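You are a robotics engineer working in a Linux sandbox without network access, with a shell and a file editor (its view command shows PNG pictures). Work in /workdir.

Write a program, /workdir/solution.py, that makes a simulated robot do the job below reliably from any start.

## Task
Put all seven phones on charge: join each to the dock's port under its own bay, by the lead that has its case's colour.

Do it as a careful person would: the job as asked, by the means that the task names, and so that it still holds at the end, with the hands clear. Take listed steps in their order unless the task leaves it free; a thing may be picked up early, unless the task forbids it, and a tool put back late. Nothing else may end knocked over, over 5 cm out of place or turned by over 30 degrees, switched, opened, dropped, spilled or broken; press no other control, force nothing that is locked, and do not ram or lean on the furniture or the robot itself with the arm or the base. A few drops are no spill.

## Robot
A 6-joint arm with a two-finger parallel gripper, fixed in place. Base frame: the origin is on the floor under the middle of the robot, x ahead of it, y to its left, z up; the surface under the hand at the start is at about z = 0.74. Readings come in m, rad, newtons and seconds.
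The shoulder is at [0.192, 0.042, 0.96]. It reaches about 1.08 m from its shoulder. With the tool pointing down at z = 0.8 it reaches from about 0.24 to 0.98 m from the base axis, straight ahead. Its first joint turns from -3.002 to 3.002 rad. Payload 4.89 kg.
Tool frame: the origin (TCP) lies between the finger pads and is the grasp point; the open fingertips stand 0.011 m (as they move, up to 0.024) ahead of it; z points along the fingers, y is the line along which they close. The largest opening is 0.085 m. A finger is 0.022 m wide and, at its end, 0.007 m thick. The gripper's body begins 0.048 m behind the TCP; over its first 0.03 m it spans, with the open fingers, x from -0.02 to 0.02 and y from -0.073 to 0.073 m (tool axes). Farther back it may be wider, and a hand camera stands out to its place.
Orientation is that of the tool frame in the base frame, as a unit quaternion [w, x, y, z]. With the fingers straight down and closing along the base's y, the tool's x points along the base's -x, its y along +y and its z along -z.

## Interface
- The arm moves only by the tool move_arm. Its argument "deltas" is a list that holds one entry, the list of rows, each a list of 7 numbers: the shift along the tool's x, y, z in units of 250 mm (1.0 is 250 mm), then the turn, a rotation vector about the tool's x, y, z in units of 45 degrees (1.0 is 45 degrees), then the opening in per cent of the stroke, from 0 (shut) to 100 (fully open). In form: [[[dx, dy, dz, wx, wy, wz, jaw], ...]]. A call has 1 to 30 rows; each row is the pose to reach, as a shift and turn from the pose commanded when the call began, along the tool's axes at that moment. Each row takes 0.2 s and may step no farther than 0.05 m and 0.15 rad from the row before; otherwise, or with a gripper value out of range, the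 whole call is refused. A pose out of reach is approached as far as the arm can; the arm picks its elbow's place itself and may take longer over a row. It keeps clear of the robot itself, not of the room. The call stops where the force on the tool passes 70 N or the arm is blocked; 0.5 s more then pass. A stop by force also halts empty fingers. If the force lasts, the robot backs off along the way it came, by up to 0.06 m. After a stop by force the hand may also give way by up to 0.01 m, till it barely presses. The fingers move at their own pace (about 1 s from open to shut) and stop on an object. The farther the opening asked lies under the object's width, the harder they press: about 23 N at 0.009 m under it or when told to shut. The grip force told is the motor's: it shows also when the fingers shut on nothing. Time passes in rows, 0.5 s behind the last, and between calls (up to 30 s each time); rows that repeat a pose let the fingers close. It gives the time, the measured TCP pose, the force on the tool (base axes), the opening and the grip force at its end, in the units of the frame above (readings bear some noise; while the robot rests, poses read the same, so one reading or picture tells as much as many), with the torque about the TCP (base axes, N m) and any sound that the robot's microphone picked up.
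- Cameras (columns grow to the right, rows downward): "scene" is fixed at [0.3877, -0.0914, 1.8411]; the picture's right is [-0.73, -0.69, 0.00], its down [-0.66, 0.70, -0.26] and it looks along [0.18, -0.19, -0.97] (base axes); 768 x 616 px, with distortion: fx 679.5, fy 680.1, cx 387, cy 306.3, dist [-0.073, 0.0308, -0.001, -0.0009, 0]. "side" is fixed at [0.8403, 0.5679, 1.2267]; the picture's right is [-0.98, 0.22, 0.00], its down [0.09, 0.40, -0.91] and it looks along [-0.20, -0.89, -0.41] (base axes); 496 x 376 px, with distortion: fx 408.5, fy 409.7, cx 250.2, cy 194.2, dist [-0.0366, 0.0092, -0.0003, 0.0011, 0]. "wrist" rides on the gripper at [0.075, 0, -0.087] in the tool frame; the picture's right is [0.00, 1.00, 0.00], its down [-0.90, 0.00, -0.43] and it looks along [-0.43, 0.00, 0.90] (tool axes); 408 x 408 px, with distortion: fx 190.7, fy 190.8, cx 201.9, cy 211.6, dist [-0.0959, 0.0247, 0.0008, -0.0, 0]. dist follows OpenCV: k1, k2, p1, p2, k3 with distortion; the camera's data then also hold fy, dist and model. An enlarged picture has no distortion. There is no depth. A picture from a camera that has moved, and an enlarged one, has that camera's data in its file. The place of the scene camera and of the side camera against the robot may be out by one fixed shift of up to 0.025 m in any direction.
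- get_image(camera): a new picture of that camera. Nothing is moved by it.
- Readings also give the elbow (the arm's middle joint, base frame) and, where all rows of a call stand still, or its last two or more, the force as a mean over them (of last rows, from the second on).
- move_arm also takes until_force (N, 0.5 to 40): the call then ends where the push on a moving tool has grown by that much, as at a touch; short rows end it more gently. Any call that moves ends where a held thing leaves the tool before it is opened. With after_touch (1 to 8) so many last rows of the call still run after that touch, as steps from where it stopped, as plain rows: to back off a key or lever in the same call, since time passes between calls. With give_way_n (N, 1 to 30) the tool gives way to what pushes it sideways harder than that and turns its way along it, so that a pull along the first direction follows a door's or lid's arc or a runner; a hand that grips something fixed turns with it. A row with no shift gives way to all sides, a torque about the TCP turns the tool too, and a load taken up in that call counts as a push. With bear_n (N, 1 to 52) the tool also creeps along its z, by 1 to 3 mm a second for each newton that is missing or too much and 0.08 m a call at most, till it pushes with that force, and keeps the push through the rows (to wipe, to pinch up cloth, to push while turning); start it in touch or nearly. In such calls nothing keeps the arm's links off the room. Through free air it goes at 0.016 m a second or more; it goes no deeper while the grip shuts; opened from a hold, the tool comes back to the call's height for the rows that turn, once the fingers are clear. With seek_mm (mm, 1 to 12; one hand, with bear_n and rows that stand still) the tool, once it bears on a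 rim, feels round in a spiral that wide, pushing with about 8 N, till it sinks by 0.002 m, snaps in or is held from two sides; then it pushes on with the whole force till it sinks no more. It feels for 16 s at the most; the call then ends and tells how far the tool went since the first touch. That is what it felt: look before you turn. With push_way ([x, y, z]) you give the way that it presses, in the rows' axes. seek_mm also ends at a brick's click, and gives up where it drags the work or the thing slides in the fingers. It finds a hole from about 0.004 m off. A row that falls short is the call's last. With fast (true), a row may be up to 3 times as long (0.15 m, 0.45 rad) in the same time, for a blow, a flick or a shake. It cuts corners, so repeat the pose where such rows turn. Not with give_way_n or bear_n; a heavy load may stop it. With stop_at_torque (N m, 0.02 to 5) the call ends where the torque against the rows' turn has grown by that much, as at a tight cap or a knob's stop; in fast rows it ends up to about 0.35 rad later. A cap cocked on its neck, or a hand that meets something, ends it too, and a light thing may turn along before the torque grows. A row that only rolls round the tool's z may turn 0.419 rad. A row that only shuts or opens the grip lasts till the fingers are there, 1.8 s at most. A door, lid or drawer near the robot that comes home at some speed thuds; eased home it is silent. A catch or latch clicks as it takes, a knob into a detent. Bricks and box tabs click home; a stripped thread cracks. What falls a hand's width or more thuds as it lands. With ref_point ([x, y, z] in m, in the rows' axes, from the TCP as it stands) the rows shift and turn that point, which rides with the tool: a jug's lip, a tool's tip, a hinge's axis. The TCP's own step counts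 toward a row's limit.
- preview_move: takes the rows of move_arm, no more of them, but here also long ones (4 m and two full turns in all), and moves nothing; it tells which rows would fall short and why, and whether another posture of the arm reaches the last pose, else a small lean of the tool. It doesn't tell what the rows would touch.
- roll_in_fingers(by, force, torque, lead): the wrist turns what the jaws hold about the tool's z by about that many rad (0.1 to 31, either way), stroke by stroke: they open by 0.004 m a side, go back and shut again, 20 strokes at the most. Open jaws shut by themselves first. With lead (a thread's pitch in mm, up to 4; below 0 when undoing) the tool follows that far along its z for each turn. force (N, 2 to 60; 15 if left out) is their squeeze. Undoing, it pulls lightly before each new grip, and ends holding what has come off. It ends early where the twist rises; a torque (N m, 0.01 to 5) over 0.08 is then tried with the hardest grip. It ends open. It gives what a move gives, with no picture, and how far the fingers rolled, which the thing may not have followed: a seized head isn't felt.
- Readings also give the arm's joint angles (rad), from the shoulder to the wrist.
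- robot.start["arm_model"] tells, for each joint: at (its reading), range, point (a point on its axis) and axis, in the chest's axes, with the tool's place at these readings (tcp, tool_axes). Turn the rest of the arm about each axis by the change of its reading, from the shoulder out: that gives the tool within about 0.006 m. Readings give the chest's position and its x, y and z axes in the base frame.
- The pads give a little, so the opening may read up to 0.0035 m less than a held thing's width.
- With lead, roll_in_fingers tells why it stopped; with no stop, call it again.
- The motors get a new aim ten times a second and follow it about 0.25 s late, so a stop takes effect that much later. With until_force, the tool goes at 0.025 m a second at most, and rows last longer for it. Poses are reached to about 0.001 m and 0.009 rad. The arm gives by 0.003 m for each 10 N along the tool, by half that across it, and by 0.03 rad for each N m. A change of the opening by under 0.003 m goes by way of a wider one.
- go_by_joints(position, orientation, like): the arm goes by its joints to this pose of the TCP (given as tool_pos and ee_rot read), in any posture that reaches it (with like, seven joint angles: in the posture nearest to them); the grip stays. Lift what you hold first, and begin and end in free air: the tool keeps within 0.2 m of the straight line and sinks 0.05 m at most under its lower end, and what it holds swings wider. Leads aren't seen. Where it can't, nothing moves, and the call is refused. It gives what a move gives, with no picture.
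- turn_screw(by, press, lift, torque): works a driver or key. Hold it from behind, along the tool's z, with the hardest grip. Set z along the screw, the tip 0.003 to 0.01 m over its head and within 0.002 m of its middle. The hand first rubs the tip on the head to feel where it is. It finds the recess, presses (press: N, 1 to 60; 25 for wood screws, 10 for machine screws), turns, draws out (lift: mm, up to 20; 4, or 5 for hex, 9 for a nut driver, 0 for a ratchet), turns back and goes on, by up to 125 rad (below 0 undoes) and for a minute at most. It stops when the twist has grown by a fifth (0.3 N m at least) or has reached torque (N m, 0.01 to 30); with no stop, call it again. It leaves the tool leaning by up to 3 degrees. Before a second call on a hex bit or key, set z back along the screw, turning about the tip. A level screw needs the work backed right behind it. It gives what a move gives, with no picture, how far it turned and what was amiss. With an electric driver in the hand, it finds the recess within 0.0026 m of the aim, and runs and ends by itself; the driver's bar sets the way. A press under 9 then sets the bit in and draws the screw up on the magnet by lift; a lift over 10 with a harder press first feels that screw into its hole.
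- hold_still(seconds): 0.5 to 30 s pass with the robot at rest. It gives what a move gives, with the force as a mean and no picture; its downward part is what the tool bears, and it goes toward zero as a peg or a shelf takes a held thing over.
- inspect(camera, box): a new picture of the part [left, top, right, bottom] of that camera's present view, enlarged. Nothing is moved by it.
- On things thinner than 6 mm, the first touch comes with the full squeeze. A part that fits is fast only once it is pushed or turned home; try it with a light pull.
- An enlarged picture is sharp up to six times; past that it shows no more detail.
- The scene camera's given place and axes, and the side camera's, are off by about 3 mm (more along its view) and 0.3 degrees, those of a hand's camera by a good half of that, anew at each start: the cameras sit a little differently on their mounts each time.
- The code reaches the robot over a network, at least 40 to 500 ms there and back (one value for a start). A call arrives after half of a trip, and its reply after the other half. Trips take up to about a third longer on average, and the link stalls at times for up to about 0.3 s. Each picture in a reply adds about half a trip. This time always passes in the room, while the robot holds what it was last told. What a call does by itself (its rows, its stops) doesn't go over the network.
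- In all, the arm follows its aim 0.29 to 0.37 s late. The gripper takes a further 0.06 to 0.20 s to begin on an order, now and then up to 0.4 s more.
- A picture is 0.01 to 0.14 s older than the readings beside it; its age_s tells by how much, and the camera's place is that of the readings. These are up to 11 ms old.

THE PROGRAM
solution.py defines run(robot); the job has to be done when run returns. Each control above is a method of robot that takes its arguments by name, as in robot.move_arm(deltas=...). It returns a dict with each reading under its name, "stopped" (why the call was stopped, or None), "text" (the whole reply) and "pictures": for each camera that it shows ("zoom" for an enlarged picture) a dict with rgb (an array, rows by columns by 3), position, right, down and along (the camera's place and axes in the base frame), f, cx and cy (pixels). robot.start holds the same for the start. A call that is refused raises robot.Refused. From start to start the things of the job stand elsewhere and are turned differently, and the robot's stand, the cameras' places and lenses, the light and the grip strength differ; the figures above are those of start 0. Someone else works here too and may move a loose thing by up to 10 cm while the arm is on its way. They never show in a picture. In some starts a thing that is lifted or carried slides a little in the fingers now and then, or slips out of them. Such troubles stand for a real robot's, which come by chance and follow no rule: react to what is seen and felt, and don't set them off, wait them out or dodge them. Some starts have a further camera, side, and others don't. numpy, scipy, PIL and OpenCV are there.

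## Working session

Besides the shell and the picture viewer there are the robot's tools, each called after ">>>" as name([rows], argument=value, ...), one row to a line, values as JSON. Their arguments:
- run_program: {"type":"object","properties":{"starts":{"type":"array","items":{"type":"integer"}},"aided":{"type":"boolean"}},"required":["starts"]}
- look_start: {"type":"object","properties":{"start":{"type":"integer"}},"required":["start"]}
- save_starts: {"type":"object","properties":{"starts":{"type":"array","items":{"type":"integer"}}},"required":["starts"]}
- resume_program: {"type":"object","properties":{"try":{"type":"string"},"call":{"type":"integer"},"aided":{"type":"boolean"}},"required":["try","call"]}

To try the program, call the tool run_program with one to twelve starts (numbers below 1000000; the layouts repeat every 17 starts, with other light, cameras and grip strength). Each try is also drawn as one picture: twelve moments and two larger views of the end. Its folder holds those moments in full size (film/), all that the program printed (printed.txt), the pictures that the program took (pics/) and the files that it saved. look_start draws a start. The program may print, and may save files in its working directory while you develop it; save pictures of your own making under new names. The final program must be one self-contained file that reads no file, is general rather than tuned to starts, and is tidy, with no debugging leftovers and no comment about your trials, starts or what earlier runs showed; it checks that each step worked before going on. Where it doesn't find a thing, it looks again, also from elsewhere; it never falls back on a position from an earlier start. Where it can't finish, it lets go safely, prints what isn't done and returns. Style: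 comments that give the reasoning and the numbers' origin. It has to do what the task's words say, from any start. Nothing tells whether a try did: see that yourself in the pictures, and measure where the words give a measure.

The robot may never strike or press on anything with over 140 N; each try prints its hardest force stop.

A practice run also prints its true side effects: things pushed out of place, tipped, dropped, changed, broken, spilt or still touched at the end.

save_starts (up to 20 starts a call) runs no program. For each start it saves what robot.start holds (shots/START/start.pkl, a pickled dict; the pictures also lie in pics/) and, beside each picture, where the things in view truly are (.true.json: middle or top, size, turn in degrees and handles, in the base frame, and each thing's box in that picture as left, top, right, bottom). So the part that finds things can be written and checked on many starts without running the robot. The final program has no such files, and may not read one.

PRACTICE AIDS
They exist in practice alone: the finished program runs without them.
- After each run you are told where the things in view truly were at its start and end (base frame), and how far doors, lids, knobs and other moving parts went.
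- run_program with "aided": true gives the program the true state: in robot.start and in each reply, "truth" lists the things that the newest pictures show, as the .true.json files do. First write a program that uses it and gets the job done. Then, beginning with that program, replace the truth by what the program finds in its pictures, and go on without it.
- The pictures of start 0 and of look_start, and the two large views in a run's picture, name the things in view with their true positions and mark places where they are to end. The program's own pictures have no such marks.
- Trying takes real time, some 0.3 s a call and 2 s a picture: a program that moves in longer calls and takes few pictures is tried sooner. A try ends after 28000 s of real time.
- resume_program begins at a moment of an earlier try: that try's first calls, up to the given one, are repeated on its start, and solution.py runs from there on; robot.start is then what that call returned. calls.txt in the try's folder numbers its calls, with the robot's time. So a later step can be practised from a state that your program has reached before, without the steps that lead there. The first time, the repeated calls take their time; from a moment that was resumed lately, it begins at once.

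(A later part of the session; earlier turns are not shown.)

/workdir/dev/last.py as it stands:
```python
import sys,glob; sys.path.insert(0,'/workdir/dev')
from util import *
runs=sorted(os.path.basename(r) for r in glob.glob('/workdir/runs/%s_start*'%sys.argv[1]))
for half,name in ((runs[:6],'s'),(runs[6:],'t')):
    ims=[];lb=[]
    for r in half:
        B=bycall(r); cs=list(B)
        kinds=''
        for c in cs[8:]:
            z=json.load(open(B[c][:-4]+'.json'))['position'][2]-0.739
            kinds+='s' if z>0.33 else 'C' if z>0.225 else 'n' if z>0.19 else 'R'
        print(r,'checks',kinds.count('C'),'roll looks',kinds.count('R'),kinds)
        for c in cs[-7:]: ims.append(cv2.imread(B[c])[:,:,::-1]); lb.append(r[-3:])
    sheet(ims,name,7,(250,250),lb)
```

View /workdir/v/s.png

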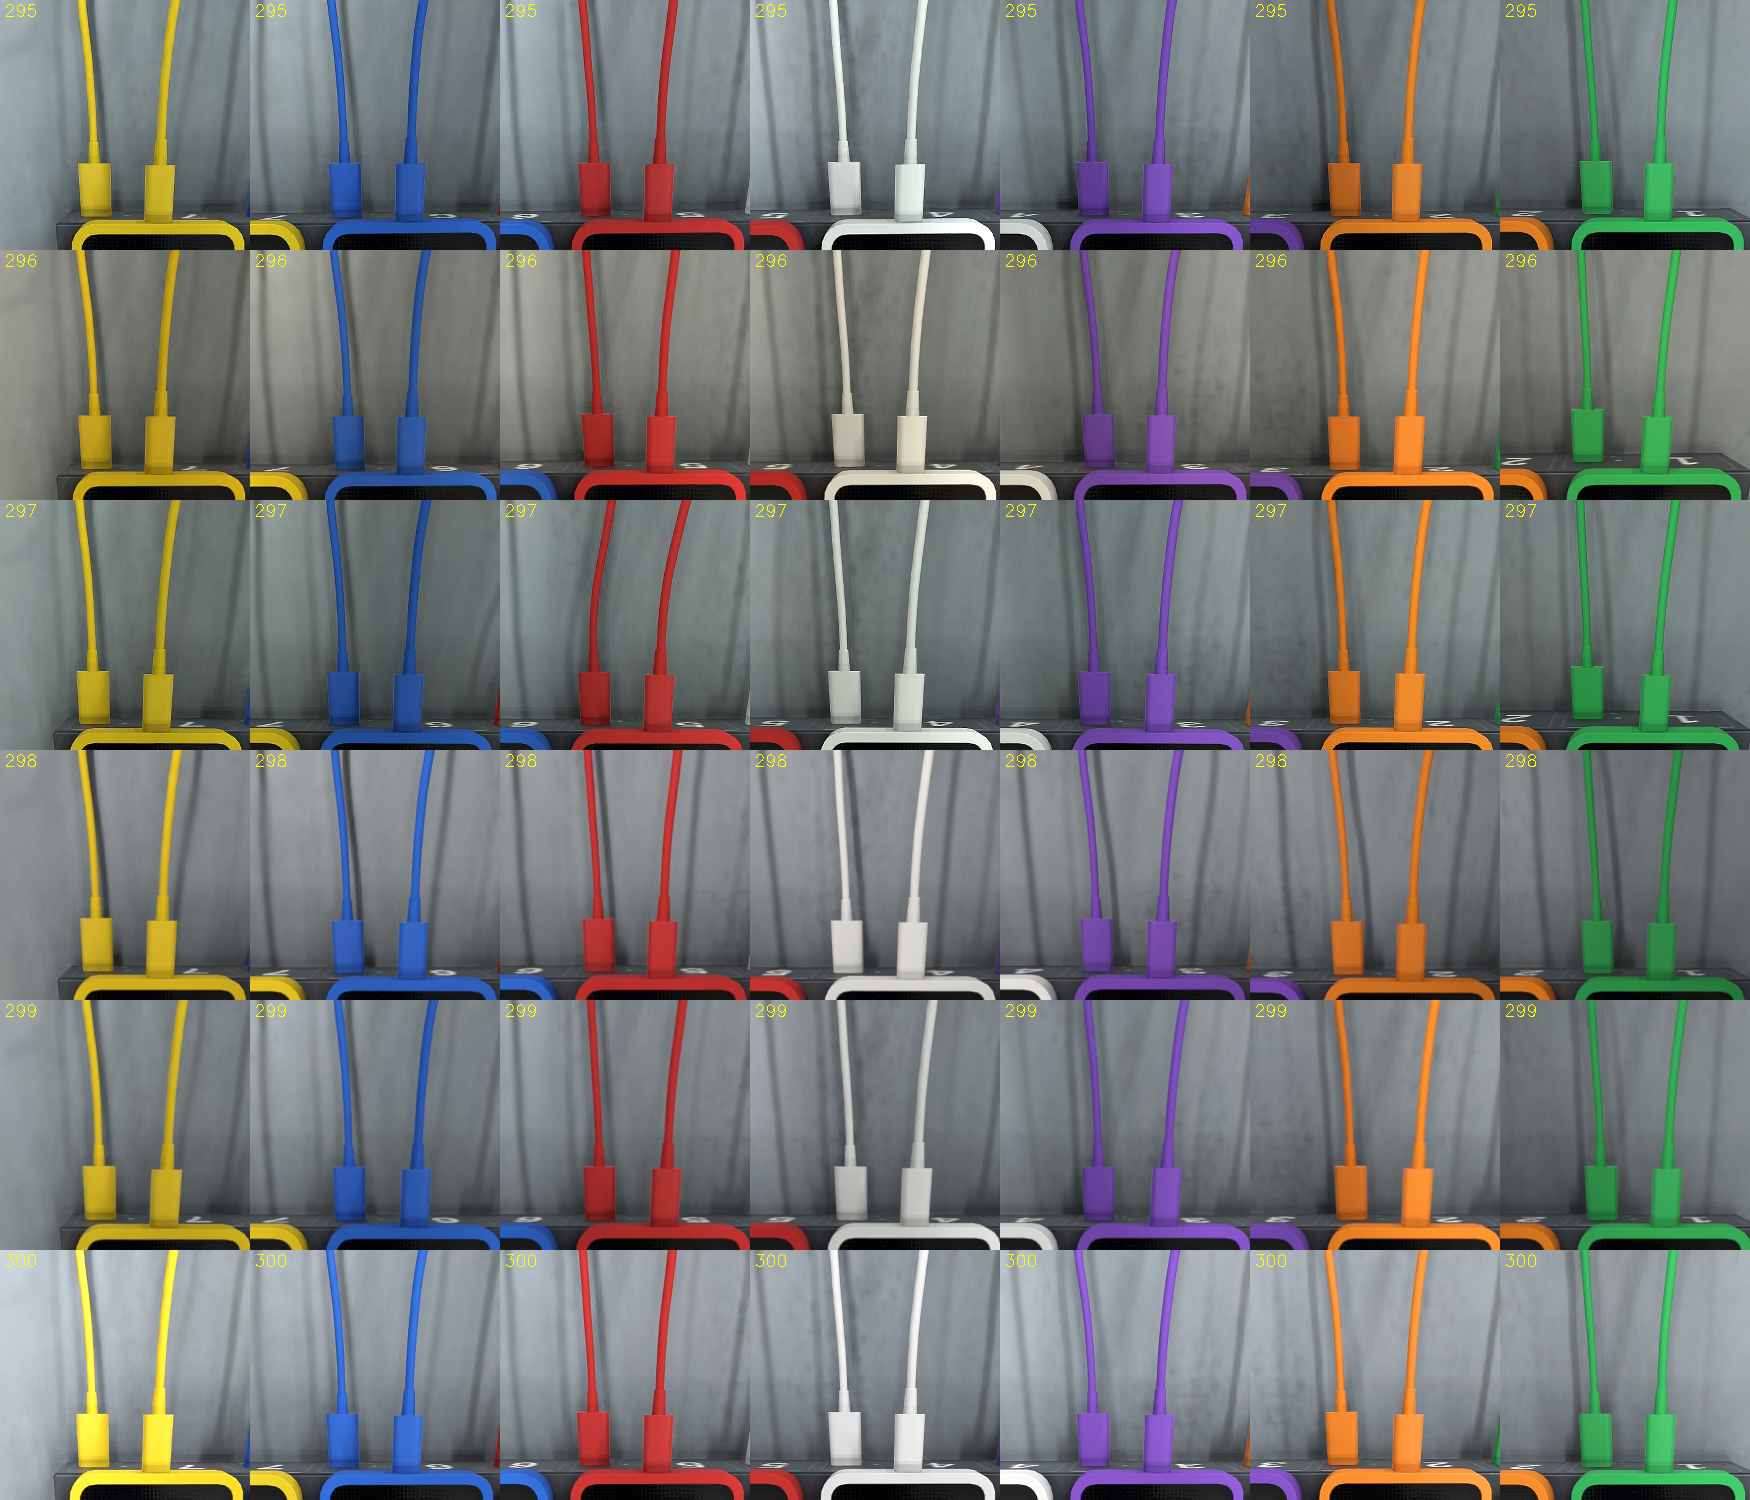

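View /workdir/v/t.png

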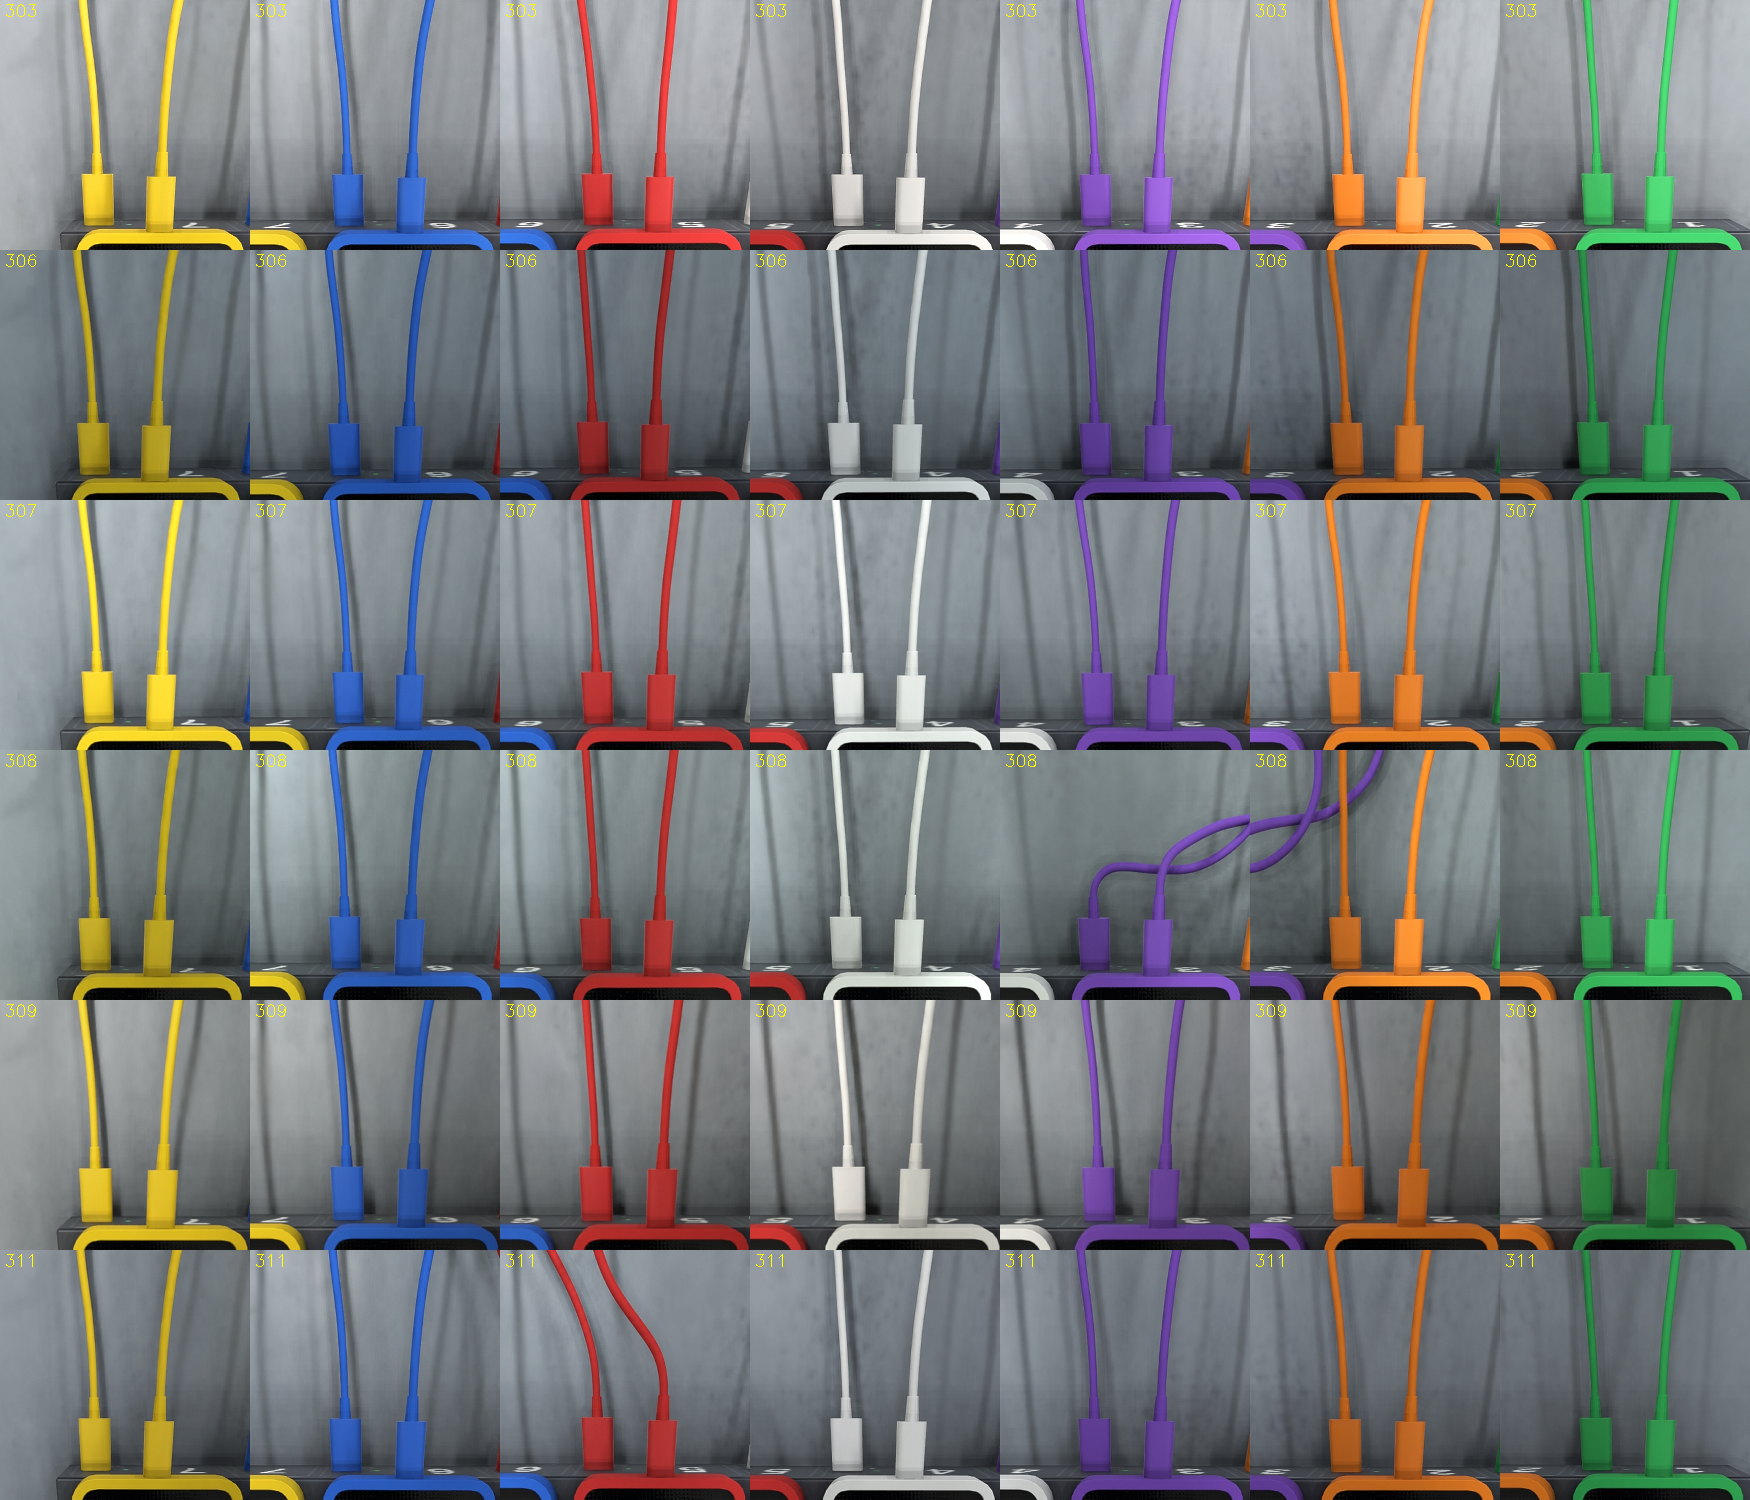

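>>> run_program(starts=[301,302,304,305,310,315,320,324,325,326,328,342])

```text
start 301: the program ran to its end; ended at 874 s after 365 calls; force stops 0; side effects: none; picture: runs/039_start301/film.png
truly, at the start (base frame, m): green charging lead middle [0.484, -0.24, 0.742]; green wide plug middle [0.552, -0.318, 0.744], turned -126.0 degrees; green small plug middle [0.578, -0.282, 0.743], turned -126.0 degrees; orange charging lead middle [0.613, -0.135, 0.742]; orange wide plug middle [0.699, -0.192, 0.744], turned -111.0 degrees; orange small plug middle [0.715, -0.151, 0.743], turned -111.0 degrees; purple charging lead middle [0.605, -0.242, 0.742]; purple wide plug middle [0.685, -0.308, 0.744], turned -117.0 degrees; purple small plug middle [0.705, -0.268, 0.743], turned -117.0 degrees; white charging lead middle [0.351, -0.422, 0.742]; white wide plug middle [0.445, -0.464, 0.744], turned -102.0 degrees; white small plug middle [0.454, -0.421, 0.743], turned -102.0 degrees; red charging lead middle [0.444, -0.343, 0.742]; red wide plug middle [0.52, -0.412, 0.744], turned -120.0 degrees; red small plug middle [0.542, -0.374, 0.743], turned -120.0 degrees; blue charging lead middle [0.249, -0.568, 0.742]
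truly, at the end (base frame, m): green charging lead middle [0.7, -0.202, 0.764]; green wide plug middle [0.756, -0.284, 0.764], turned -135.0 degrees; green small plug middle [0.776, -0.262, 0.799], turned -135.0 degrees; orange charging lead middle [0.638, -0.263, 0.765]; orange wide plug middle [0.694, -0.346, 0.764], turned -135.0 degrees; orange small plug middle [0.714, -0.324, 0.799], turned -135.0 degrees; purple charging lead middle [0.577, -0.324, 0.764]; purple wide plug middle [0.632, -0.408, 0.764], turned -135.0 degrees; purple small plug middle [0.652, -0.386, 0.799], turned -135.0 degrees; white charging lead middle [0.514, -0.388, 0.764]; white wide plug middle [0.57, -0.471, 0.764], turned -135.0 degrees; white small plug middle [0.589, -0.448, 0.799], turned -135.0 degrees; red charging lead middle [0.451, -0.45, 0.764]; red wide plug middle [0.507, -0.533, 0.764], turned -135.0 degrees; red small plug middle [0.527, -0.511, 0.799], turned -135.0 degrees; blue charging lead middle [0.389, -0.511, 0.764]
All seven phones are connected.

start 302: the program ran to its end; ended at 938 s after 360 calls; force stops 0; side effects: none; picture: runs/039_start302/film.png
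truly, at the start (base frame, m): green charging lead middle [0.676, -0.219, 0.742]; green wide plug middle [0.745, -0.295, 0.744], turned -125.0 degrees; green small plug middle [0.77, -0.259, 0.743], turned -125.0 degrees; orange charging lead middle [0.887, -0.019, 0.742]; orange wide plug middle [0.909, -0.12, 0.744], turned -155.0 degrees; orange small plug middle [0.949, -0.102, 0.743], turned -155.0 degrees; purple charging lead middle [0.709, -0.093, 0.742]; purple wide plug middle [0.754, -0.186, 0.744], turned -142.0 degrees; purple small plug middle [0.788, -0.159, 0.743], turned -142.0 degrees; white charging lead middle [0.516, -0.304, 0.742]; white wide plug middle [0.571, -0.392, 0.744], turned -136.0 degrees; white small plug middle [0.602, -0.361, 0.743], turned -136.0 degrees; red charging lead middle [0.61, -0.307, 0.742]; red wide plug middle [0.681, -0.381, 0.744], turned -124.0 degrees; red small plug middle [0.706, -0.345, 0.743], turned -124.0 degrees; blue charging lead middle [0.411, -0.501, 0.742]
truly, at the end (base frame, m): green charging lead middle [0.842, -0.13, 0.765]; green wide plug middle [0.898, -0.213, 0.764], turned -135.0 degrees; green small plug middle [0.918, -0.191, 0.799], turned -135.0 degrees; orange charging lead middle [0.779, -0.192, 0.765]; orange wide plug middle [0.836, -0.275, 0.764], turned -135.0 degrees; orange small plug middle [0.856, -0.253, 0.799], turned -135.0 degrees; purple charging lead middle [0.717, -0.254, 0.765]; purple wide plug middle [0.773, -0.337, 0.764], turned -135.0 degrees; purple small plug middle [0.793, -0.315, 0.799], turned -135.0 degrees; white charging lead middle [0.655, -0.317, 0.764]; white wide plug middle [0.711, -0.4, 0.764], turned -135.0 degrees; white small plug middle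 [0.731, -0.377, 0.799], turned -135.0 degrees; red charging lead middle [0.592, -0.379, 0.764]; red wide plug middle [0.649, -0.462, 0.764], turned -135.0 degrees; red small plug middle [0.669, -0.44, 0.799], turned -135.0 degrees; blue charging lead middle [0.532, -0.44, 0.764]
All seven phones are connected.

start 304: the program ran to its end; ended at 898 s after 358 calls; force stops 0; side effects: none; picture: runs/039_start304/film.png
truly, at the start (base frame, m): green charging lead middle [0.677, -0.176, 0.742]; green wide plug middle [0.682, -0.279, 0.744], turned -164.0 degrees; green small plug middle [0.725, -0.267, 0.743], turned -164.0 degrees; orange charging lead middle [0.812, -0.098, 0.742]; orange wide plug middle [0.863, -0.188, 0.744], turned -138.0 degrees; orange small plug middle [0.896, -0.158, 0.743], turned -138.0 degrees; purple charging lead middle [0.716, -0.113, 0.742]; purple wide plug middle [0.753, -0.21, 0.744], turned -147.0 degrees; purple small plug middle [0.79, -0.186, 0.743], turned -147.0 degrees; white charging lead middle [0.505, -0.355, 0.742]; white wide plug middle [0.566, -0.439, 0.744], turned -131.0 degrees; white small plug middle [0.595, -0.405, 0.743], turned -131.0 degrees; red charging lead middle [0.562, -0.25, 0.742]; red wide plug middle [0.6, -0.347, 0.744], turned -146.0 degrees; red small plug middle [0.636, -0.322, 0.743], turned -146.0 degrees; blue charging lead middle [0.41, -0.494, 0.742]
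truly, at the end (base frame, m): green charging lead middle [0.806, -0.166, 0.764]; green wide plug middle [0.862, -0.248, 0.764], turned -135.0 degrees; green small plug middle [0.882, -0.226, 0.799], turned -135.0 degrees; orange charging lead middle [0.745, -0.226, 0.764]; orange wide plug middle [0.8, -0.311, 0.764], turned -135.0 degrees; orange small plug middle [0.82, -0.289, 0.799], turned -135.0 degrees; purple charging lead middle [0.682, -0.289, 0.765]; purple wide plug middle [0.738, -0.373, 0.764], turned -135.0 degrees; purple small plug middle [0.758, -0.351, 0.799], turned -135.0 degrees; white charging lead middle [0.62, -0.352, 0.764]; white wide plug middle [0.675, -0.435, 0.764], turned -135.0 degrees; white small plug middle [0.695, -0.413, 0.799], turned -135.0 degrees; red charging lead middle [0.557, -0.415, 0.764]; red wide plug middle [0.613, -0.498, 0.764], turned -135.0 degrees; red small plug middle [0.633, -0.475, 0.799], turned -135.0 degrees; blue charging lead middle [0.495, -0.476, 0.764]
All seven phones are connected.

start 305: the program ran to its end; ended at 945 s after 365 calls; force stops 0; side effects: none; picture: runs/039_start305/film.png
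truly, at the start (base frame, m): green charging lead middle [0.563, -0.164, 0.742]; green wide plug middle [0.579, -0.262, 0.744], turned -167.0 degrees; green small plug middle [0.621, -0.252, 0.743], turned -167.0 degrees; orange charging lead middle [0.649, -0.034, 0.742]; orange wide plug middle [0.71, -0.118, 0.744], turned -132.0 degrees; orange small plug middle [0.739, -0.085, 0.743], turned -132.0 degrees; purple charging lead middle [0.581, -0.088, 0.742]; purple wide plug middle [0.612, -0.187, 0.744], turned -150.0 degrees; purple small plug middle [0.65, -0.165, 0.743], turned -150.0 degrees; white charging lead middle [0.413, -0.325, 0.743]; white wide plug middle [0.46, -0.418, 0.744], turned -141.0 degrees; white small plug middle [0.493, -0.388, 0.743], turned -143.0 degrees; red charging lead middle [0.404, -0.266, 0.743]; red wide plug middle [0.484, -0.33, 0.744], turned -116.0 degrees; red small plug middle [0.504, -0.293, 0.743], turned -117.0 degrees; blue charging lead middle [0.3, -0.48, 0.742]
truly, at the end (base frame, m): green charging lead middle [0.691, -0.141, 0.764]; green wide plug middle [0.756, -0.213, 0.764], turned -135.0 degrees; green small plug middle [0.776, -0.191, 0.799], turned -135.0 degrees; orange charging lead middle [0.638, -0.192, 0.765]; orange wide plug middle [0.694, -0.275, 0.764], turned -135.0 degrees; orange small plug middle [0.714, -0.253, 0.799], turned -135.0 degrees; purple charging lead middle [0.576, -0.254, 0.764]; purple wide plug middle [0.632, -0.337, 0.764], turned -135.0 degrees; purple small plug middle [0.652, -0.315, 0.799], turned -135.0 degrees; white charging lead middle [0.515, -0.316, 0.764]; white wide plug middle [0.57, -0.4, 0.764], turned -135.0 degrees; white small plug middle [0.59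, -0.377, 0.799], turned -135.0 degrees; red charging lead middle [0.451, -0.379, 0.764]; red wide plug middle [0.508, -0.462, 0.764], turned -135.0 degrees; red small plug middle [0.528, -0.439, 0.799], turned -135.0 degrees; blue charging lead middle [0.39, -0.441, 0.765]
All seven phones are connected.

start 310: the program ran to its end; ended at 864 s after 350 calls; force stops 0; side effects: none; picture: runs/039_start310/film.png
truly, at the start (base frame, m): green charging lead middle [0.619, -0.22, 0.742]; green wide plug middle [0.674, -0.309, 0.744], turned -139.0 degrees; green small plug middle [0.704, -0.276, 0.743], turned -135.0 degrees; orange charging lead middle [0.731, -0.108, 0.742]; orange wide plug middle [0.821, -0.159, 0.744], turned -107.0 degrees; orange small plug middle [0.834, -0.117, 0.743], turned -107.0 degrees; purple charging lead middle [0.647, -0.204, 0.744]; purple wide plug middle [0.755, -0.242, 0.744], turned -103.0 degrees; purple small plug middle [0.739, -0.178, 0.743], turned -95.0 degrees; white charging lead middle [0.46, -0.338, 0.742]; white wide plug middle [0.533, -0.411, 0.744], turned -123.0 degrees; white small plug middle [0.556, -0.374, 0.743], turned -123.0 degrees; red charging lead middle [0.512, -0.231, 0.742]; red wide plug middle [0.59, -0.298, 0.744], turned -118.0 degrees; red small plug middle [0.611, -0.259, 0.743], turned -118.0 degrees; blue charging lead middle [0.337, -0.558, 0.742]
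truly, at the end (base frame, m): green charging lead middle [0.772, -0.13, 0.764]; green wide plug middle [0.827, -0.213, 0.764], turned -135.0 degrees; green small plug middle [0.847, -0.19, 0.799], turned -135.0 degrees; orange charging lead middle [0.709, -0.192, 0.765]; orange wide plug middle [0.765, -0.275, 0.764], turned -135.0 degrees; orange small plug middle [0.785, -0.253, 0.799], turned -135.0 degrees; purple charging lead middle [0.65, -0.252, 0.765]; purple wide plug middle [0.703, -0.338, 0.764], turned -135.0 degrees; purple small plug middle [0.723, -0.315, 0.799], turned -135.0 degrees; white charging lead middle [0.584, -0.317, 0.765]; white wide plug middle [0.64, -0.4, 0.764], turned -135.0 degrees; white small plug middle [0.66, -0.378, 0.799], turned -135.0 degrees; red charging lead middle [0.521, -0.38, 0.764]; red wide plug middle [0.578, -0.462, 0.764], turned -135.0 degrees; red small plug middle [0.598, -0.44, 0.799], turned -135.0 degrees; blue charging lead middle [0.461, -0.44, 0.764]
All seven phones are connected.

start 315: the program ran to its end; ended at 895 s after 419 calls; force stops 0; side effects: none; picture: runs/039_start315/film.png
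truly, at the start (base frame, m): green charging lead middle [0.336, -0.389, 0.742]; green wide plug middle [0.41, -0.46, 0.744], turned -121.0 degrees; green small plug middle [0.433, -0.422, 0.743], turned -121.0 degrees; orange charging lead middle [0.696, -0.267, 0.742]; orange wide plug middle [0.717, -0.369, 0.744], turned -156.0 degrees; orange small plug middle [0.757, -0.351, 0.743], turned -156.0 degrees; purple charging lead middle [0.475, -0.369, 0.742]; purple wide plug middle [0.54, -0.449, 0.744], turned -128.0 degrees; purple small plug middle [0.567, -0.414, 0.743], turned -128.0 degrees; white charging lead middle [0.285, -0.491, 0.743]; white wide plug middle [0.305, -0.593, 0.744], turned -156.0 degrees; white small plug middle [0.344, -0.574, 0.743], turned -157.0 degrees; red charging lead middle [0.282, -0.46, 0.744]; red wide plug middle [0.362, -0.526, 0.744], turned -116.0 degrees; red small plug middle [0.382, -0.487, 0.743], turned -121.0 degrees; blue charging lead middle [0.09, -0.781, 0.742]
truly, at the end (base frame, m): green charging lead middle [0.559, -0.342, 0.764]; green wide plug middle [0.615, -0.425, 0.764], turned -135.0 degrees; green small plug middle [0.635, -0.403, 0.799], turned -135.0 degrees; orange charging lead middle [0.498, -0.403, 0.764]; orange wide plug middle [0.553, -0.487, 0.764], turned -135.0 degrees; orange small plug middle [0.573, -0.465, 0.799], turned -135.0 degrees; purple charging lead middle [0.434, -0.466, 0.764]; purple wide plug middle [0.49, -0.55, 0.764], turned -135.0 degrees; purple small plug middle [0.511, -0.527, 0.799], turned -135.0 degrees; white charging lead middle [0.373, -0.528, 0.764]; white wide plug middle [0.428, -0.612, 0.764], turned -135.0 degrees; white small plug middle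 [0.448, -0.589, 0.799], turned -135.0 degrees; red charging lead middle [0.309, -0.591, 0.764]; red wide plug middle [0.366, -0.674, 0.764], turned -135.0 degrees; red small plug middle [0.386, -0.652, 0.799], turned -135.0 degrees; blue charging lead middle [0.248, -0.652, 0.765]
All seven phones are connected.

start 320: the program ran to its end; ended at 999 s after 374 calls; force stops 0; side effects: none; picture: runs/039_start320/film.png
truly, at the start (base frame, m): green charging lead middle [0.639, -0.155, 0.742]; green wide plug middle [0.687, -0.246, 0.744], turned -140.0 degrees; green small plug middle [0.721, -0.217, 0.743], turned -140.0 degrees; orange charging lead middle [0.708, 0.006, 0.742]; orange wide plug middle [0.773, -0.075, 0.744], turned -129.0 degrees; orange small plug middle [0.8, -0.041, 0.743], turned -129.0 degrees; purple charging lead middle [0.528, -0.105, 0.74]; purple wide plug middle [0.603, -0.181, 0.744], turned -125.0 degrees; purple small plug middle [0.619, -0.142, 0.744], turned -128.0 degrees; white charging lead middle [0.532, -0.301, 0.743]; white wide plug middle [0.582, -0.392, 0.744], turned -142.0 degrees; white small plug middle [0.613, -0.363, 0.744], turned -140.0 degrees; red charging lead middle [0.569, -0.273, 0.743]; red wide plug middle [0.648, -0.338, 0.744], turned -118.0 degrees; red small plug middle [0.67, -0.3, 0.743], turned -118.0 degrees; blue charging lead middle [0.365, -0.284, 0.742]
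truly, at the end (base frame, m): green charging lead middle [0.807, -0.094, 0.764]; green wide plug middle [0.862, -0.177, 0.764], turned -135.0 degrees; green small plug middle [0.883, -0.155, 0.799], turned -135.0 degrees; orange charging lead middle [0.745, -0.156, 0.764]; orange wide plug middle [0.8, -0.24, 0.764], turned -135.0 degrees; orange small plug middle [0.821, -0.217, 0.799], turned -135.0 degrees; purple charging lead middle [0.682, -0.218, 0.764]; purple wide plug middle [0.738, -0.302, 0.764], turned -135.0 degrees; purple small plug middle [0.758, -0.28, 0.799], turned -135.0 degrees; white charging lead middle [0.621, -0.28, 0.765]; white wide plug middle [0.676, -0.364, 0.764], turned -135.0 degrees; white small plug middle [0.696, -0.342, 0.799], turned -135.0 degrees; red charging lead middle [0.555, -0.347, 0.764]; red wide plug middle [0.614, -0.426, 0.764], turned -135.0 degrees; red small plug middle [0.634, -0.404, 0.799], turned -135.0 degrees; blue charging lead middle [0.496, -0.405, 0.765]
All seven phones are connected.

start 324: the program ran to its end; ended at 926 s after 381 calls; force stops 0; side effects: none; picture: runs/039_start324/film.png
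truly, at the start (base frame, m): green charging lead middle [0.498, -0.152, 0.742]; green wide plug middle [0.557, -0.237, 0.744], turned -133.0 degrees; green small plug middle [0.586, -0.204, 0.743], turned -133.0 degrees; orange charging lead middle [0.595, -0.017, 0.743]; orange wide plug middle [0.685, -0.067, 0.744], turned -107.0 degrees; orange small plug middle [0.699, -0.024, 0.743], turned -107.0 degrees; purple charging lead middle [0.593, -0.059, 0.743]; purple wide plug middle [0.615, -0.16, 0.744], turned -154.0 degrees; purple small plug middle [0.655, -0.142, 0.743], turned -154.0 degrees; white charging lead middle [0.339, -0.298, 0.742]; white wide plug middle [0.41, -0.373, 0.744], turned -124.0 degrees; white small plug middle [0.434, -0.336, 0.743], turned -124.0 degrees; red charging lead middle [0.434, -0.259, 0.742]; red wide plug middle [0.505, -0.334, 0.744], turned -124.0 degrees; red small plug middle [0.529, -0.298, 0.743], turned -124.0 degrees; blue charging lead middle [0.207, -0.428, 0.742]
truly, at the end (base frame, m): green charging lead middle [0.665, -0.095, 0.764]; green wide plug middle [0.721, -0.177, 0.764], turned -135.0 degrees; green small plug middle [0.741, -0.155, 0.799], turned -135.0 degrees; orange charging lead middle [0.604, -0.155, 0.764]; orange wide plug middle [0.659, -0.24, 0.764], turned -135.0 degrees; orange small plug middle [0.679, -0.217, 0.799], turned -135.0 degrees; purple charging lead middle [0.539, -0.22, 0.764]; purple wide plug middle [0.596, -0.302, 0.764], turned -135.0 degrees; purple small plug middle [0.617, -0.28, 0.799], turned -135.0 degrees; white charging lead middle [0.479, -0.281, 0.764]; white wide plug middle [0.534, -0.364, 0.764], turned -135.0 degrees; white small plug middle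 [0.554, -0.342, 0.799], turned -135.0 degrees; red charging lead middle [0.417, -0.342, 0.764]; red wide plug middle [0.472, -0.426, 0.764], turned -135.0 degrees; red small plug middle [0.492, -0.404, 0.799], turned -135.0 degrees; blue charging lead middle [0.354, -0.405, 0.765]
All seven phones are connected.

start 325: the program ran to its end; ended at 956 s after 377 calls; force stops 0; side effects: none; picture: runs/039_start325/film.png
truly, at the start (base frame, m): green charging lead middle [0.611, -0.112, 0.742]; green wide plug middle [0.632, -0.213, 0.744], turned -156.0 degrees; green small plug middle [0.672, -0.195, 0.743], turned -156.0 degrees; orange charging lead middle [0.77, -0.076, 0.742]; orange wide plug middle [0.865, -0.117, 0.744], turned -101.0 degrees; orange small plug middle [0.873, -0.073, 0.743], turned -101.0 degrees; purple charging lead middle [0.679, -0.166, 0.742]; purple wide plug middle [0.71, -0.261, 0.744], turned -105.0 degrees; purple small plug middle [0.721, -0.218, 0.743], turned -105.0 degrees; white charging lead middle [0.473, -0.288, 0.742]; white wide plug middle [0.564, -0.337, 0.744], turned -106.0 degrees; white small plug middle [0.576, -0.295, 0.743], turned -106.0 degrees; red charging lead middle [0.604, -0.248, 0.742]; red wide plug middle [0.63, -0.348, 0.744], turned -153.0 degrees; red small plug middle [0.669, -0.328, 0.743], turned -153.0 degrees; blue charging lead middle [0.374, -0.623, 0.742]
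truly, at the end (base frame, m): green charging lead middle [0.807, -0.094, 0.765]; green wide plug middle [0.863, -0.177, 0.764], turned -135.0 degrees; green small plug middle [0.883, -0.155, 0.799], turned -135.0 degrees; orange charging lead middle [0.747, -0.153, 0.768]; orange wide plug middle [0.8, -0.24, 0.764], turned -135.0 degrees; orange small plug middle [0.82, -0.217, 0.799], turned -135.0 degrees; purple charging lead middle [0.741, -0.212, 0.767]; purple wide plug middle [0.738, -0.302, 0.764], turned -135.0 degrees; purple small plug middle [0.758, -0.28, 0.799], turned -135.0 degrees; white charging lead middle [0.62, -0.281, 0.764]; white wide plug middle [0.676, -0.364, 0.764], turned -135.0 degrees; white small plug middle [0.696, -0.342, 0.799], turned -135.0 degrees; red charging lead middle [0.557, -0.343, 0.765]; red wide plug middle [0.614, -0.426, 0.764], turned -135.0 degrees; red small plug middle [0.634, -0.404, 0.799], turned -135.0 degrees; blue charging lead middle [0.496, -0.405, 0.764]
All seven phones are connected.

start 326: the program ran to its end; ended at 965 s after 360 calls; force stops 0; side effects: none; picture: runs/039_start326/film.png
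truly, at the start (base frame, m): green charging lead middle [0.487, -0.12, 0.742]; green wide plug middle [0.535, -0.215, 0.744], turned -144.0 degrees; green small plug middle [0.558, -0.187, 0.743], turned -147.0 degrees; orange charging lead middle [0.693, -0.014, 0.742]; orange wide plug middle [0.748, -0.102, 0.744], turned -136.0 degrees; orange small plug middle [0.779, -0.071, 0.743], turned -136.0 degrees; purple charging lead middle [0.577, -0.128, 0.742]; purple wide plug middle [0.628, -0.219, 0.744], turned -139.0 degrees; purple small plug middle [0.661, -0.189, 0.743], turned -139.0 degrees; white charging lead middle [0.366, -0.266, 0.742]; white wide plug middle [0.408, -0.361, 0.744], turned -144.0 degrees; white small plug middle [0.443, -0.335, 0.743], turned -144.0 degrees; red charging lead middle [0.458, -0.196, 0.742]; red wide plug middle [0.496, -0.291, 0.744], turned -148.0 degrees; red small plug middle [0.515, -0.279, 0.743], turned -154.0 degrees; blue charging lead middle [0.197, -0.514, 0.742]
truly, at the end (base frame, m): green charging lead middle [0.665, -0.095, 0.764]; green wide plug middle [0.721, -0.178, 0.764], turned -135.0 degrees; green small plug middle [0.741, -0.155, 0.799], turned -135.0 degrees; orange charging lead middle [0.603, -0.157, 0.765]; orange wide plug middle [0.659, -0.24, 0.764], turned -135.0 degrees; orange small plug middle [0.679, -0.218, 0.799], turned -135.0 degrees; purple charging lead middle [0.54, -0.219, 0.765]; purple wide plug middle [0.597, -0.302, 0.764], turned -135.0 degrees; purple small plug middle [0.616, -0.28, 0.799], turned -135.0 degrees; white charging lead middle [0.478, -0.282, 0.764]; white wide plug middle [0.534, -0.364, 0.764], turned -135.0 degrees; white small plug middle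 [0.554, -0.342, 0.799], turned -135.0 degrees; red charging lead middle [0.416, -0.344, 0.764]; red wide plug middle [0.472, -0.427, 0.764], turned -135.0 degrees; red small plug middle [0.493, -0.404, 0.799], turned -135.0 degrees; blue charging lead middle [0.354, -0.405, 0.764]
All seven phones are connected.

start 328: the program ran to its end; ended at 985 s after 361 calls; force stops 0; side effects: none; picture: runs/039_start328/film.png
truly, at the start (base frame, m): green charging lead middle [0.554, -0.104, 0.743]; green wide plug middle [0.565, -0.209, 0.744], turned -167.0 degrees; green small plug middle [0.592, -0.194, 0.744], turned -171.0 degrees; orange charging lead middle [0.811, -0.037, 0.742]; orange wide plug middle [0.88, -0.114, 0.744], turned -126.0 degrees; orange small plug middle [0.906, -0.078, 0.743], turned -126.0 degrees; purple charging lead middle [0.621, -0.139, 0.744]; purple wide plug middle [0.655, -0.236, 0.744], turned -151.0 degrees; purple small plug middle [0.693, -0.214, 0.743], turned -149.0 degrees; white charging lead middle [0.468, -0.295, 0.742]; white wide plug middle [0.497, -0.394, 0.744], turned -151.0 degrees; white small plug middle [0.536, -0.372, 0.743], turned -151.0 degrees; red charging lead middle [0.518, -0.213, 0.742]; red wide plug middle [0.578, -0.286, 0.744], turned -143.0 degrees; red small plug middle [0.613, -0.259, 0.743], turned -143.0 degrees; blue charging lead middle [0.317, -0.476, 0.742]
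truly, at the end (base frame, m): green charging lead middle [0.736, -0.095, 0.764]; green wide plug middle [0.792, -0.177, 0.764], turned -135.0 degrees; green small plug middle [0.812, -0.155, 0.799], turned -135.0 degrees; orange charging lead middle [0.673, -0.157, 0.764]; orange wide plug middle [0.73, -0.24, 0.764], turned -135.0 degrees; orange small plug middle [0.749, -0.217, 0.799], turned -135.0 degrees; purple charging lead middle [0.611, -0.218, 0.765]; purple wide plug middle [0.667, -0.302, 0.764], turned -135.0 degrees; purple small plug middle [0.688, -0.279, 0.799], turned -135.0 degrees; white charging lead middle [0.55, -0.281, 0.764]; white wide plug middle [0.605, -0.364, 0.764], turned -135.0 degrees; white small plug middle [0.625, -0.342, 0.799], turned -135.0 degrees; red charging lead middle [0.471, -0.368, 0.765]; red wide plug middle [0.543, -0.426, 0.764], turned -135.0 degrees; red small plug middle [0.563, -0.404, 0.799], turned -135.0 degrees; blue charging lead middle [0.425, -0.405, 0.765]
All seven phones are connected.

start 342: the program ran to its end; ended at 953 s after 390 calls; force stops 0; side effects: none; picture: runs/039_start342/film.png
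truly, at the start (base frame, m): green charging lead middle [0.611, -0.112, 0.742]; green wide plug middle [0.632, -0.213, 0.744], turned -156.0 degrees; green small plug middle [0.672, -0.195, 0.743], turned -156.0 degrees; orange charging lead middle [0.77, -0.077, 0.742]; orange wide plug middle [0.865, -0.117, 0.744], turned -101.0 degrees; orange small plug middle [0.873, -0.074, 0.743], turned -101.0 degrees; purple charging lead middle [0.679, -0.166, 0.742]; purple wide plug middle [0.71, -0.261, 0.744], turned -105.0 degrees; purple small plug middle [0.721, -0.218, 0.743], turned -105.0 degrees; white charging lead middle [0.473, -0.289, 0.742]; white wide plug middle [0.564, -0.338, 0.744], turned -106.0 degrees; white small plug middle [0.576, -0.295, 0.743], turned -106.0 degrees; red charging lead middle [0.604, -0.248, 0.742]; red wide plug middle [0.63, -0.348, 0.744], turned -153.0 degrees; red small plug middle [0.669, -0.328, 0.743], turned -153.0 degrees; blue charging lead middle [0.374, -0.623, 0.742]
truly, at the end (base frame, m): green charging lead middle [0.806, -0.095, 0.764]; green wide plug middle [0.862, -0.178, 0.764], turned -135.0 degrees; green small plug middle [0.883, -0.155, 0.799], turned -135.0 degrees; orange charging lead middle [0.745, -0.156, 0.765]; orange wide plug middle [0.8, -0.24, 0.764], turned -135.0 degrees; orange small plug middle [0.82, -0.217, 0.799], turned -135.0 degrees; purple charging lead middle [0.741, -0.205, 0.77]; purple wide plug middle [0.738, -0.302, 0.764], turned -135.0 degrees; purple small plug middle [0.758, -0.279, 0.799], turned -135.0 degrees; white charging lead middle [0.62, -0.282, 0.764]; white wide plug middle [0.676, -0.364, 0.764], turned -135.0 degrees; white small plug middle [0.696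, -0.342, 0.799], turned -135.0 degrees; red charging lead middle [0.557, -0.344, 0.764]; red wide plug middle [0.614, -0.427, 0.764], turned -135.0 degrees; red small plug middle [0.634, -0.404, 0.799], turned -135.0 degrees; blue charging lead middle [0.496, -0.405, 0.765]
All seven phones are connected.
```

```bash
cd /workdir && cmp solution.py final_037.py && echo same && python3 dev/last.py 039
```

```text
same
039_start301 checks 21 roll looks 0 ssssnssnssnssnCnCnssnCnCnssnssnCnnCnssnsnCnCnssnCnCnsnCnCnssnCnCCCCCCCC
039_start302 checks 21 roll looks 0 ssssnssnssnssnCnCnssnCnCnssnssnCnCnssnsnCnCnssnCnCnsnCnCnssnCnnCCCCCCCC
039_start304 checks 21 roll looks 0 ssssnssnssnsnCnCnssnCnnCnssnssnCnCnsnCnCnssnssnCnCnsnCnCnssnCnCCCCCCCC
039_start305 checks 21 roll looks 0 ssssnsnssnsnCnCnssnCnCnssnssnCnCnssnsnCnCnssnssnCnCnsnCnCnsnCnCCCCCCCC
039_start310 checks 21 roll looks 0 ssssnssnssnssnCnCnssnCnCnssnssnCnCnsnCnCnssnssnCnCnssnCnCnssnCnCCCCCCCC
039_start315 checks 21 roll looks 0 ssssnssnssnCnCnssnCnCnssnssnCnCsssnsnCnCnsnssnCnCnssnssnCnCnssnCnCCCCCCCC
039_start320 checks 21 roll looks 0 ssssnssnsnCnCssnssnssnCnCnssnssnCnCnsnCnCssnssnssnssnCnCnssnCnCnssnCnCCCCCCCC
039_start324 checks 21 roll looks 0 ssssnssnsnsnCnCnssnCnnCnssnssnCnCnsnCnCnssnssnsnCnCnsnCnCnsnCnCCCCCCCC
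039_start325 checks 21 roll looks 0 ssssnssnssnssnCnCnssnCnCnssnssnsnCnCnsnCnCnsnssnCnCnsssnssnCnCnssnCnCCCCCCCC
039_start326 checks 21 roll looks 0 ssssnsnssnsnCnCnssnCnCnssnssnCnCnsnCnCnssnssnCnCnssnCnCnssnCnCCCCCCCC
039_start328 checks 21 roll looks 0 ssssnssnssnssnCnCnssnCnCnssnssnCnCnsnCnCnssnCnnCnssnsnCnCnsnCnCCCCCCCC
039_start342 checks 22 roll looks 0 ssssnssnssnssnCnCnssnCnCnssnssnsnCnCnCnsnCnCnsnssnCnCnsssnssnCnCnssnCnCCCCCCCC
```

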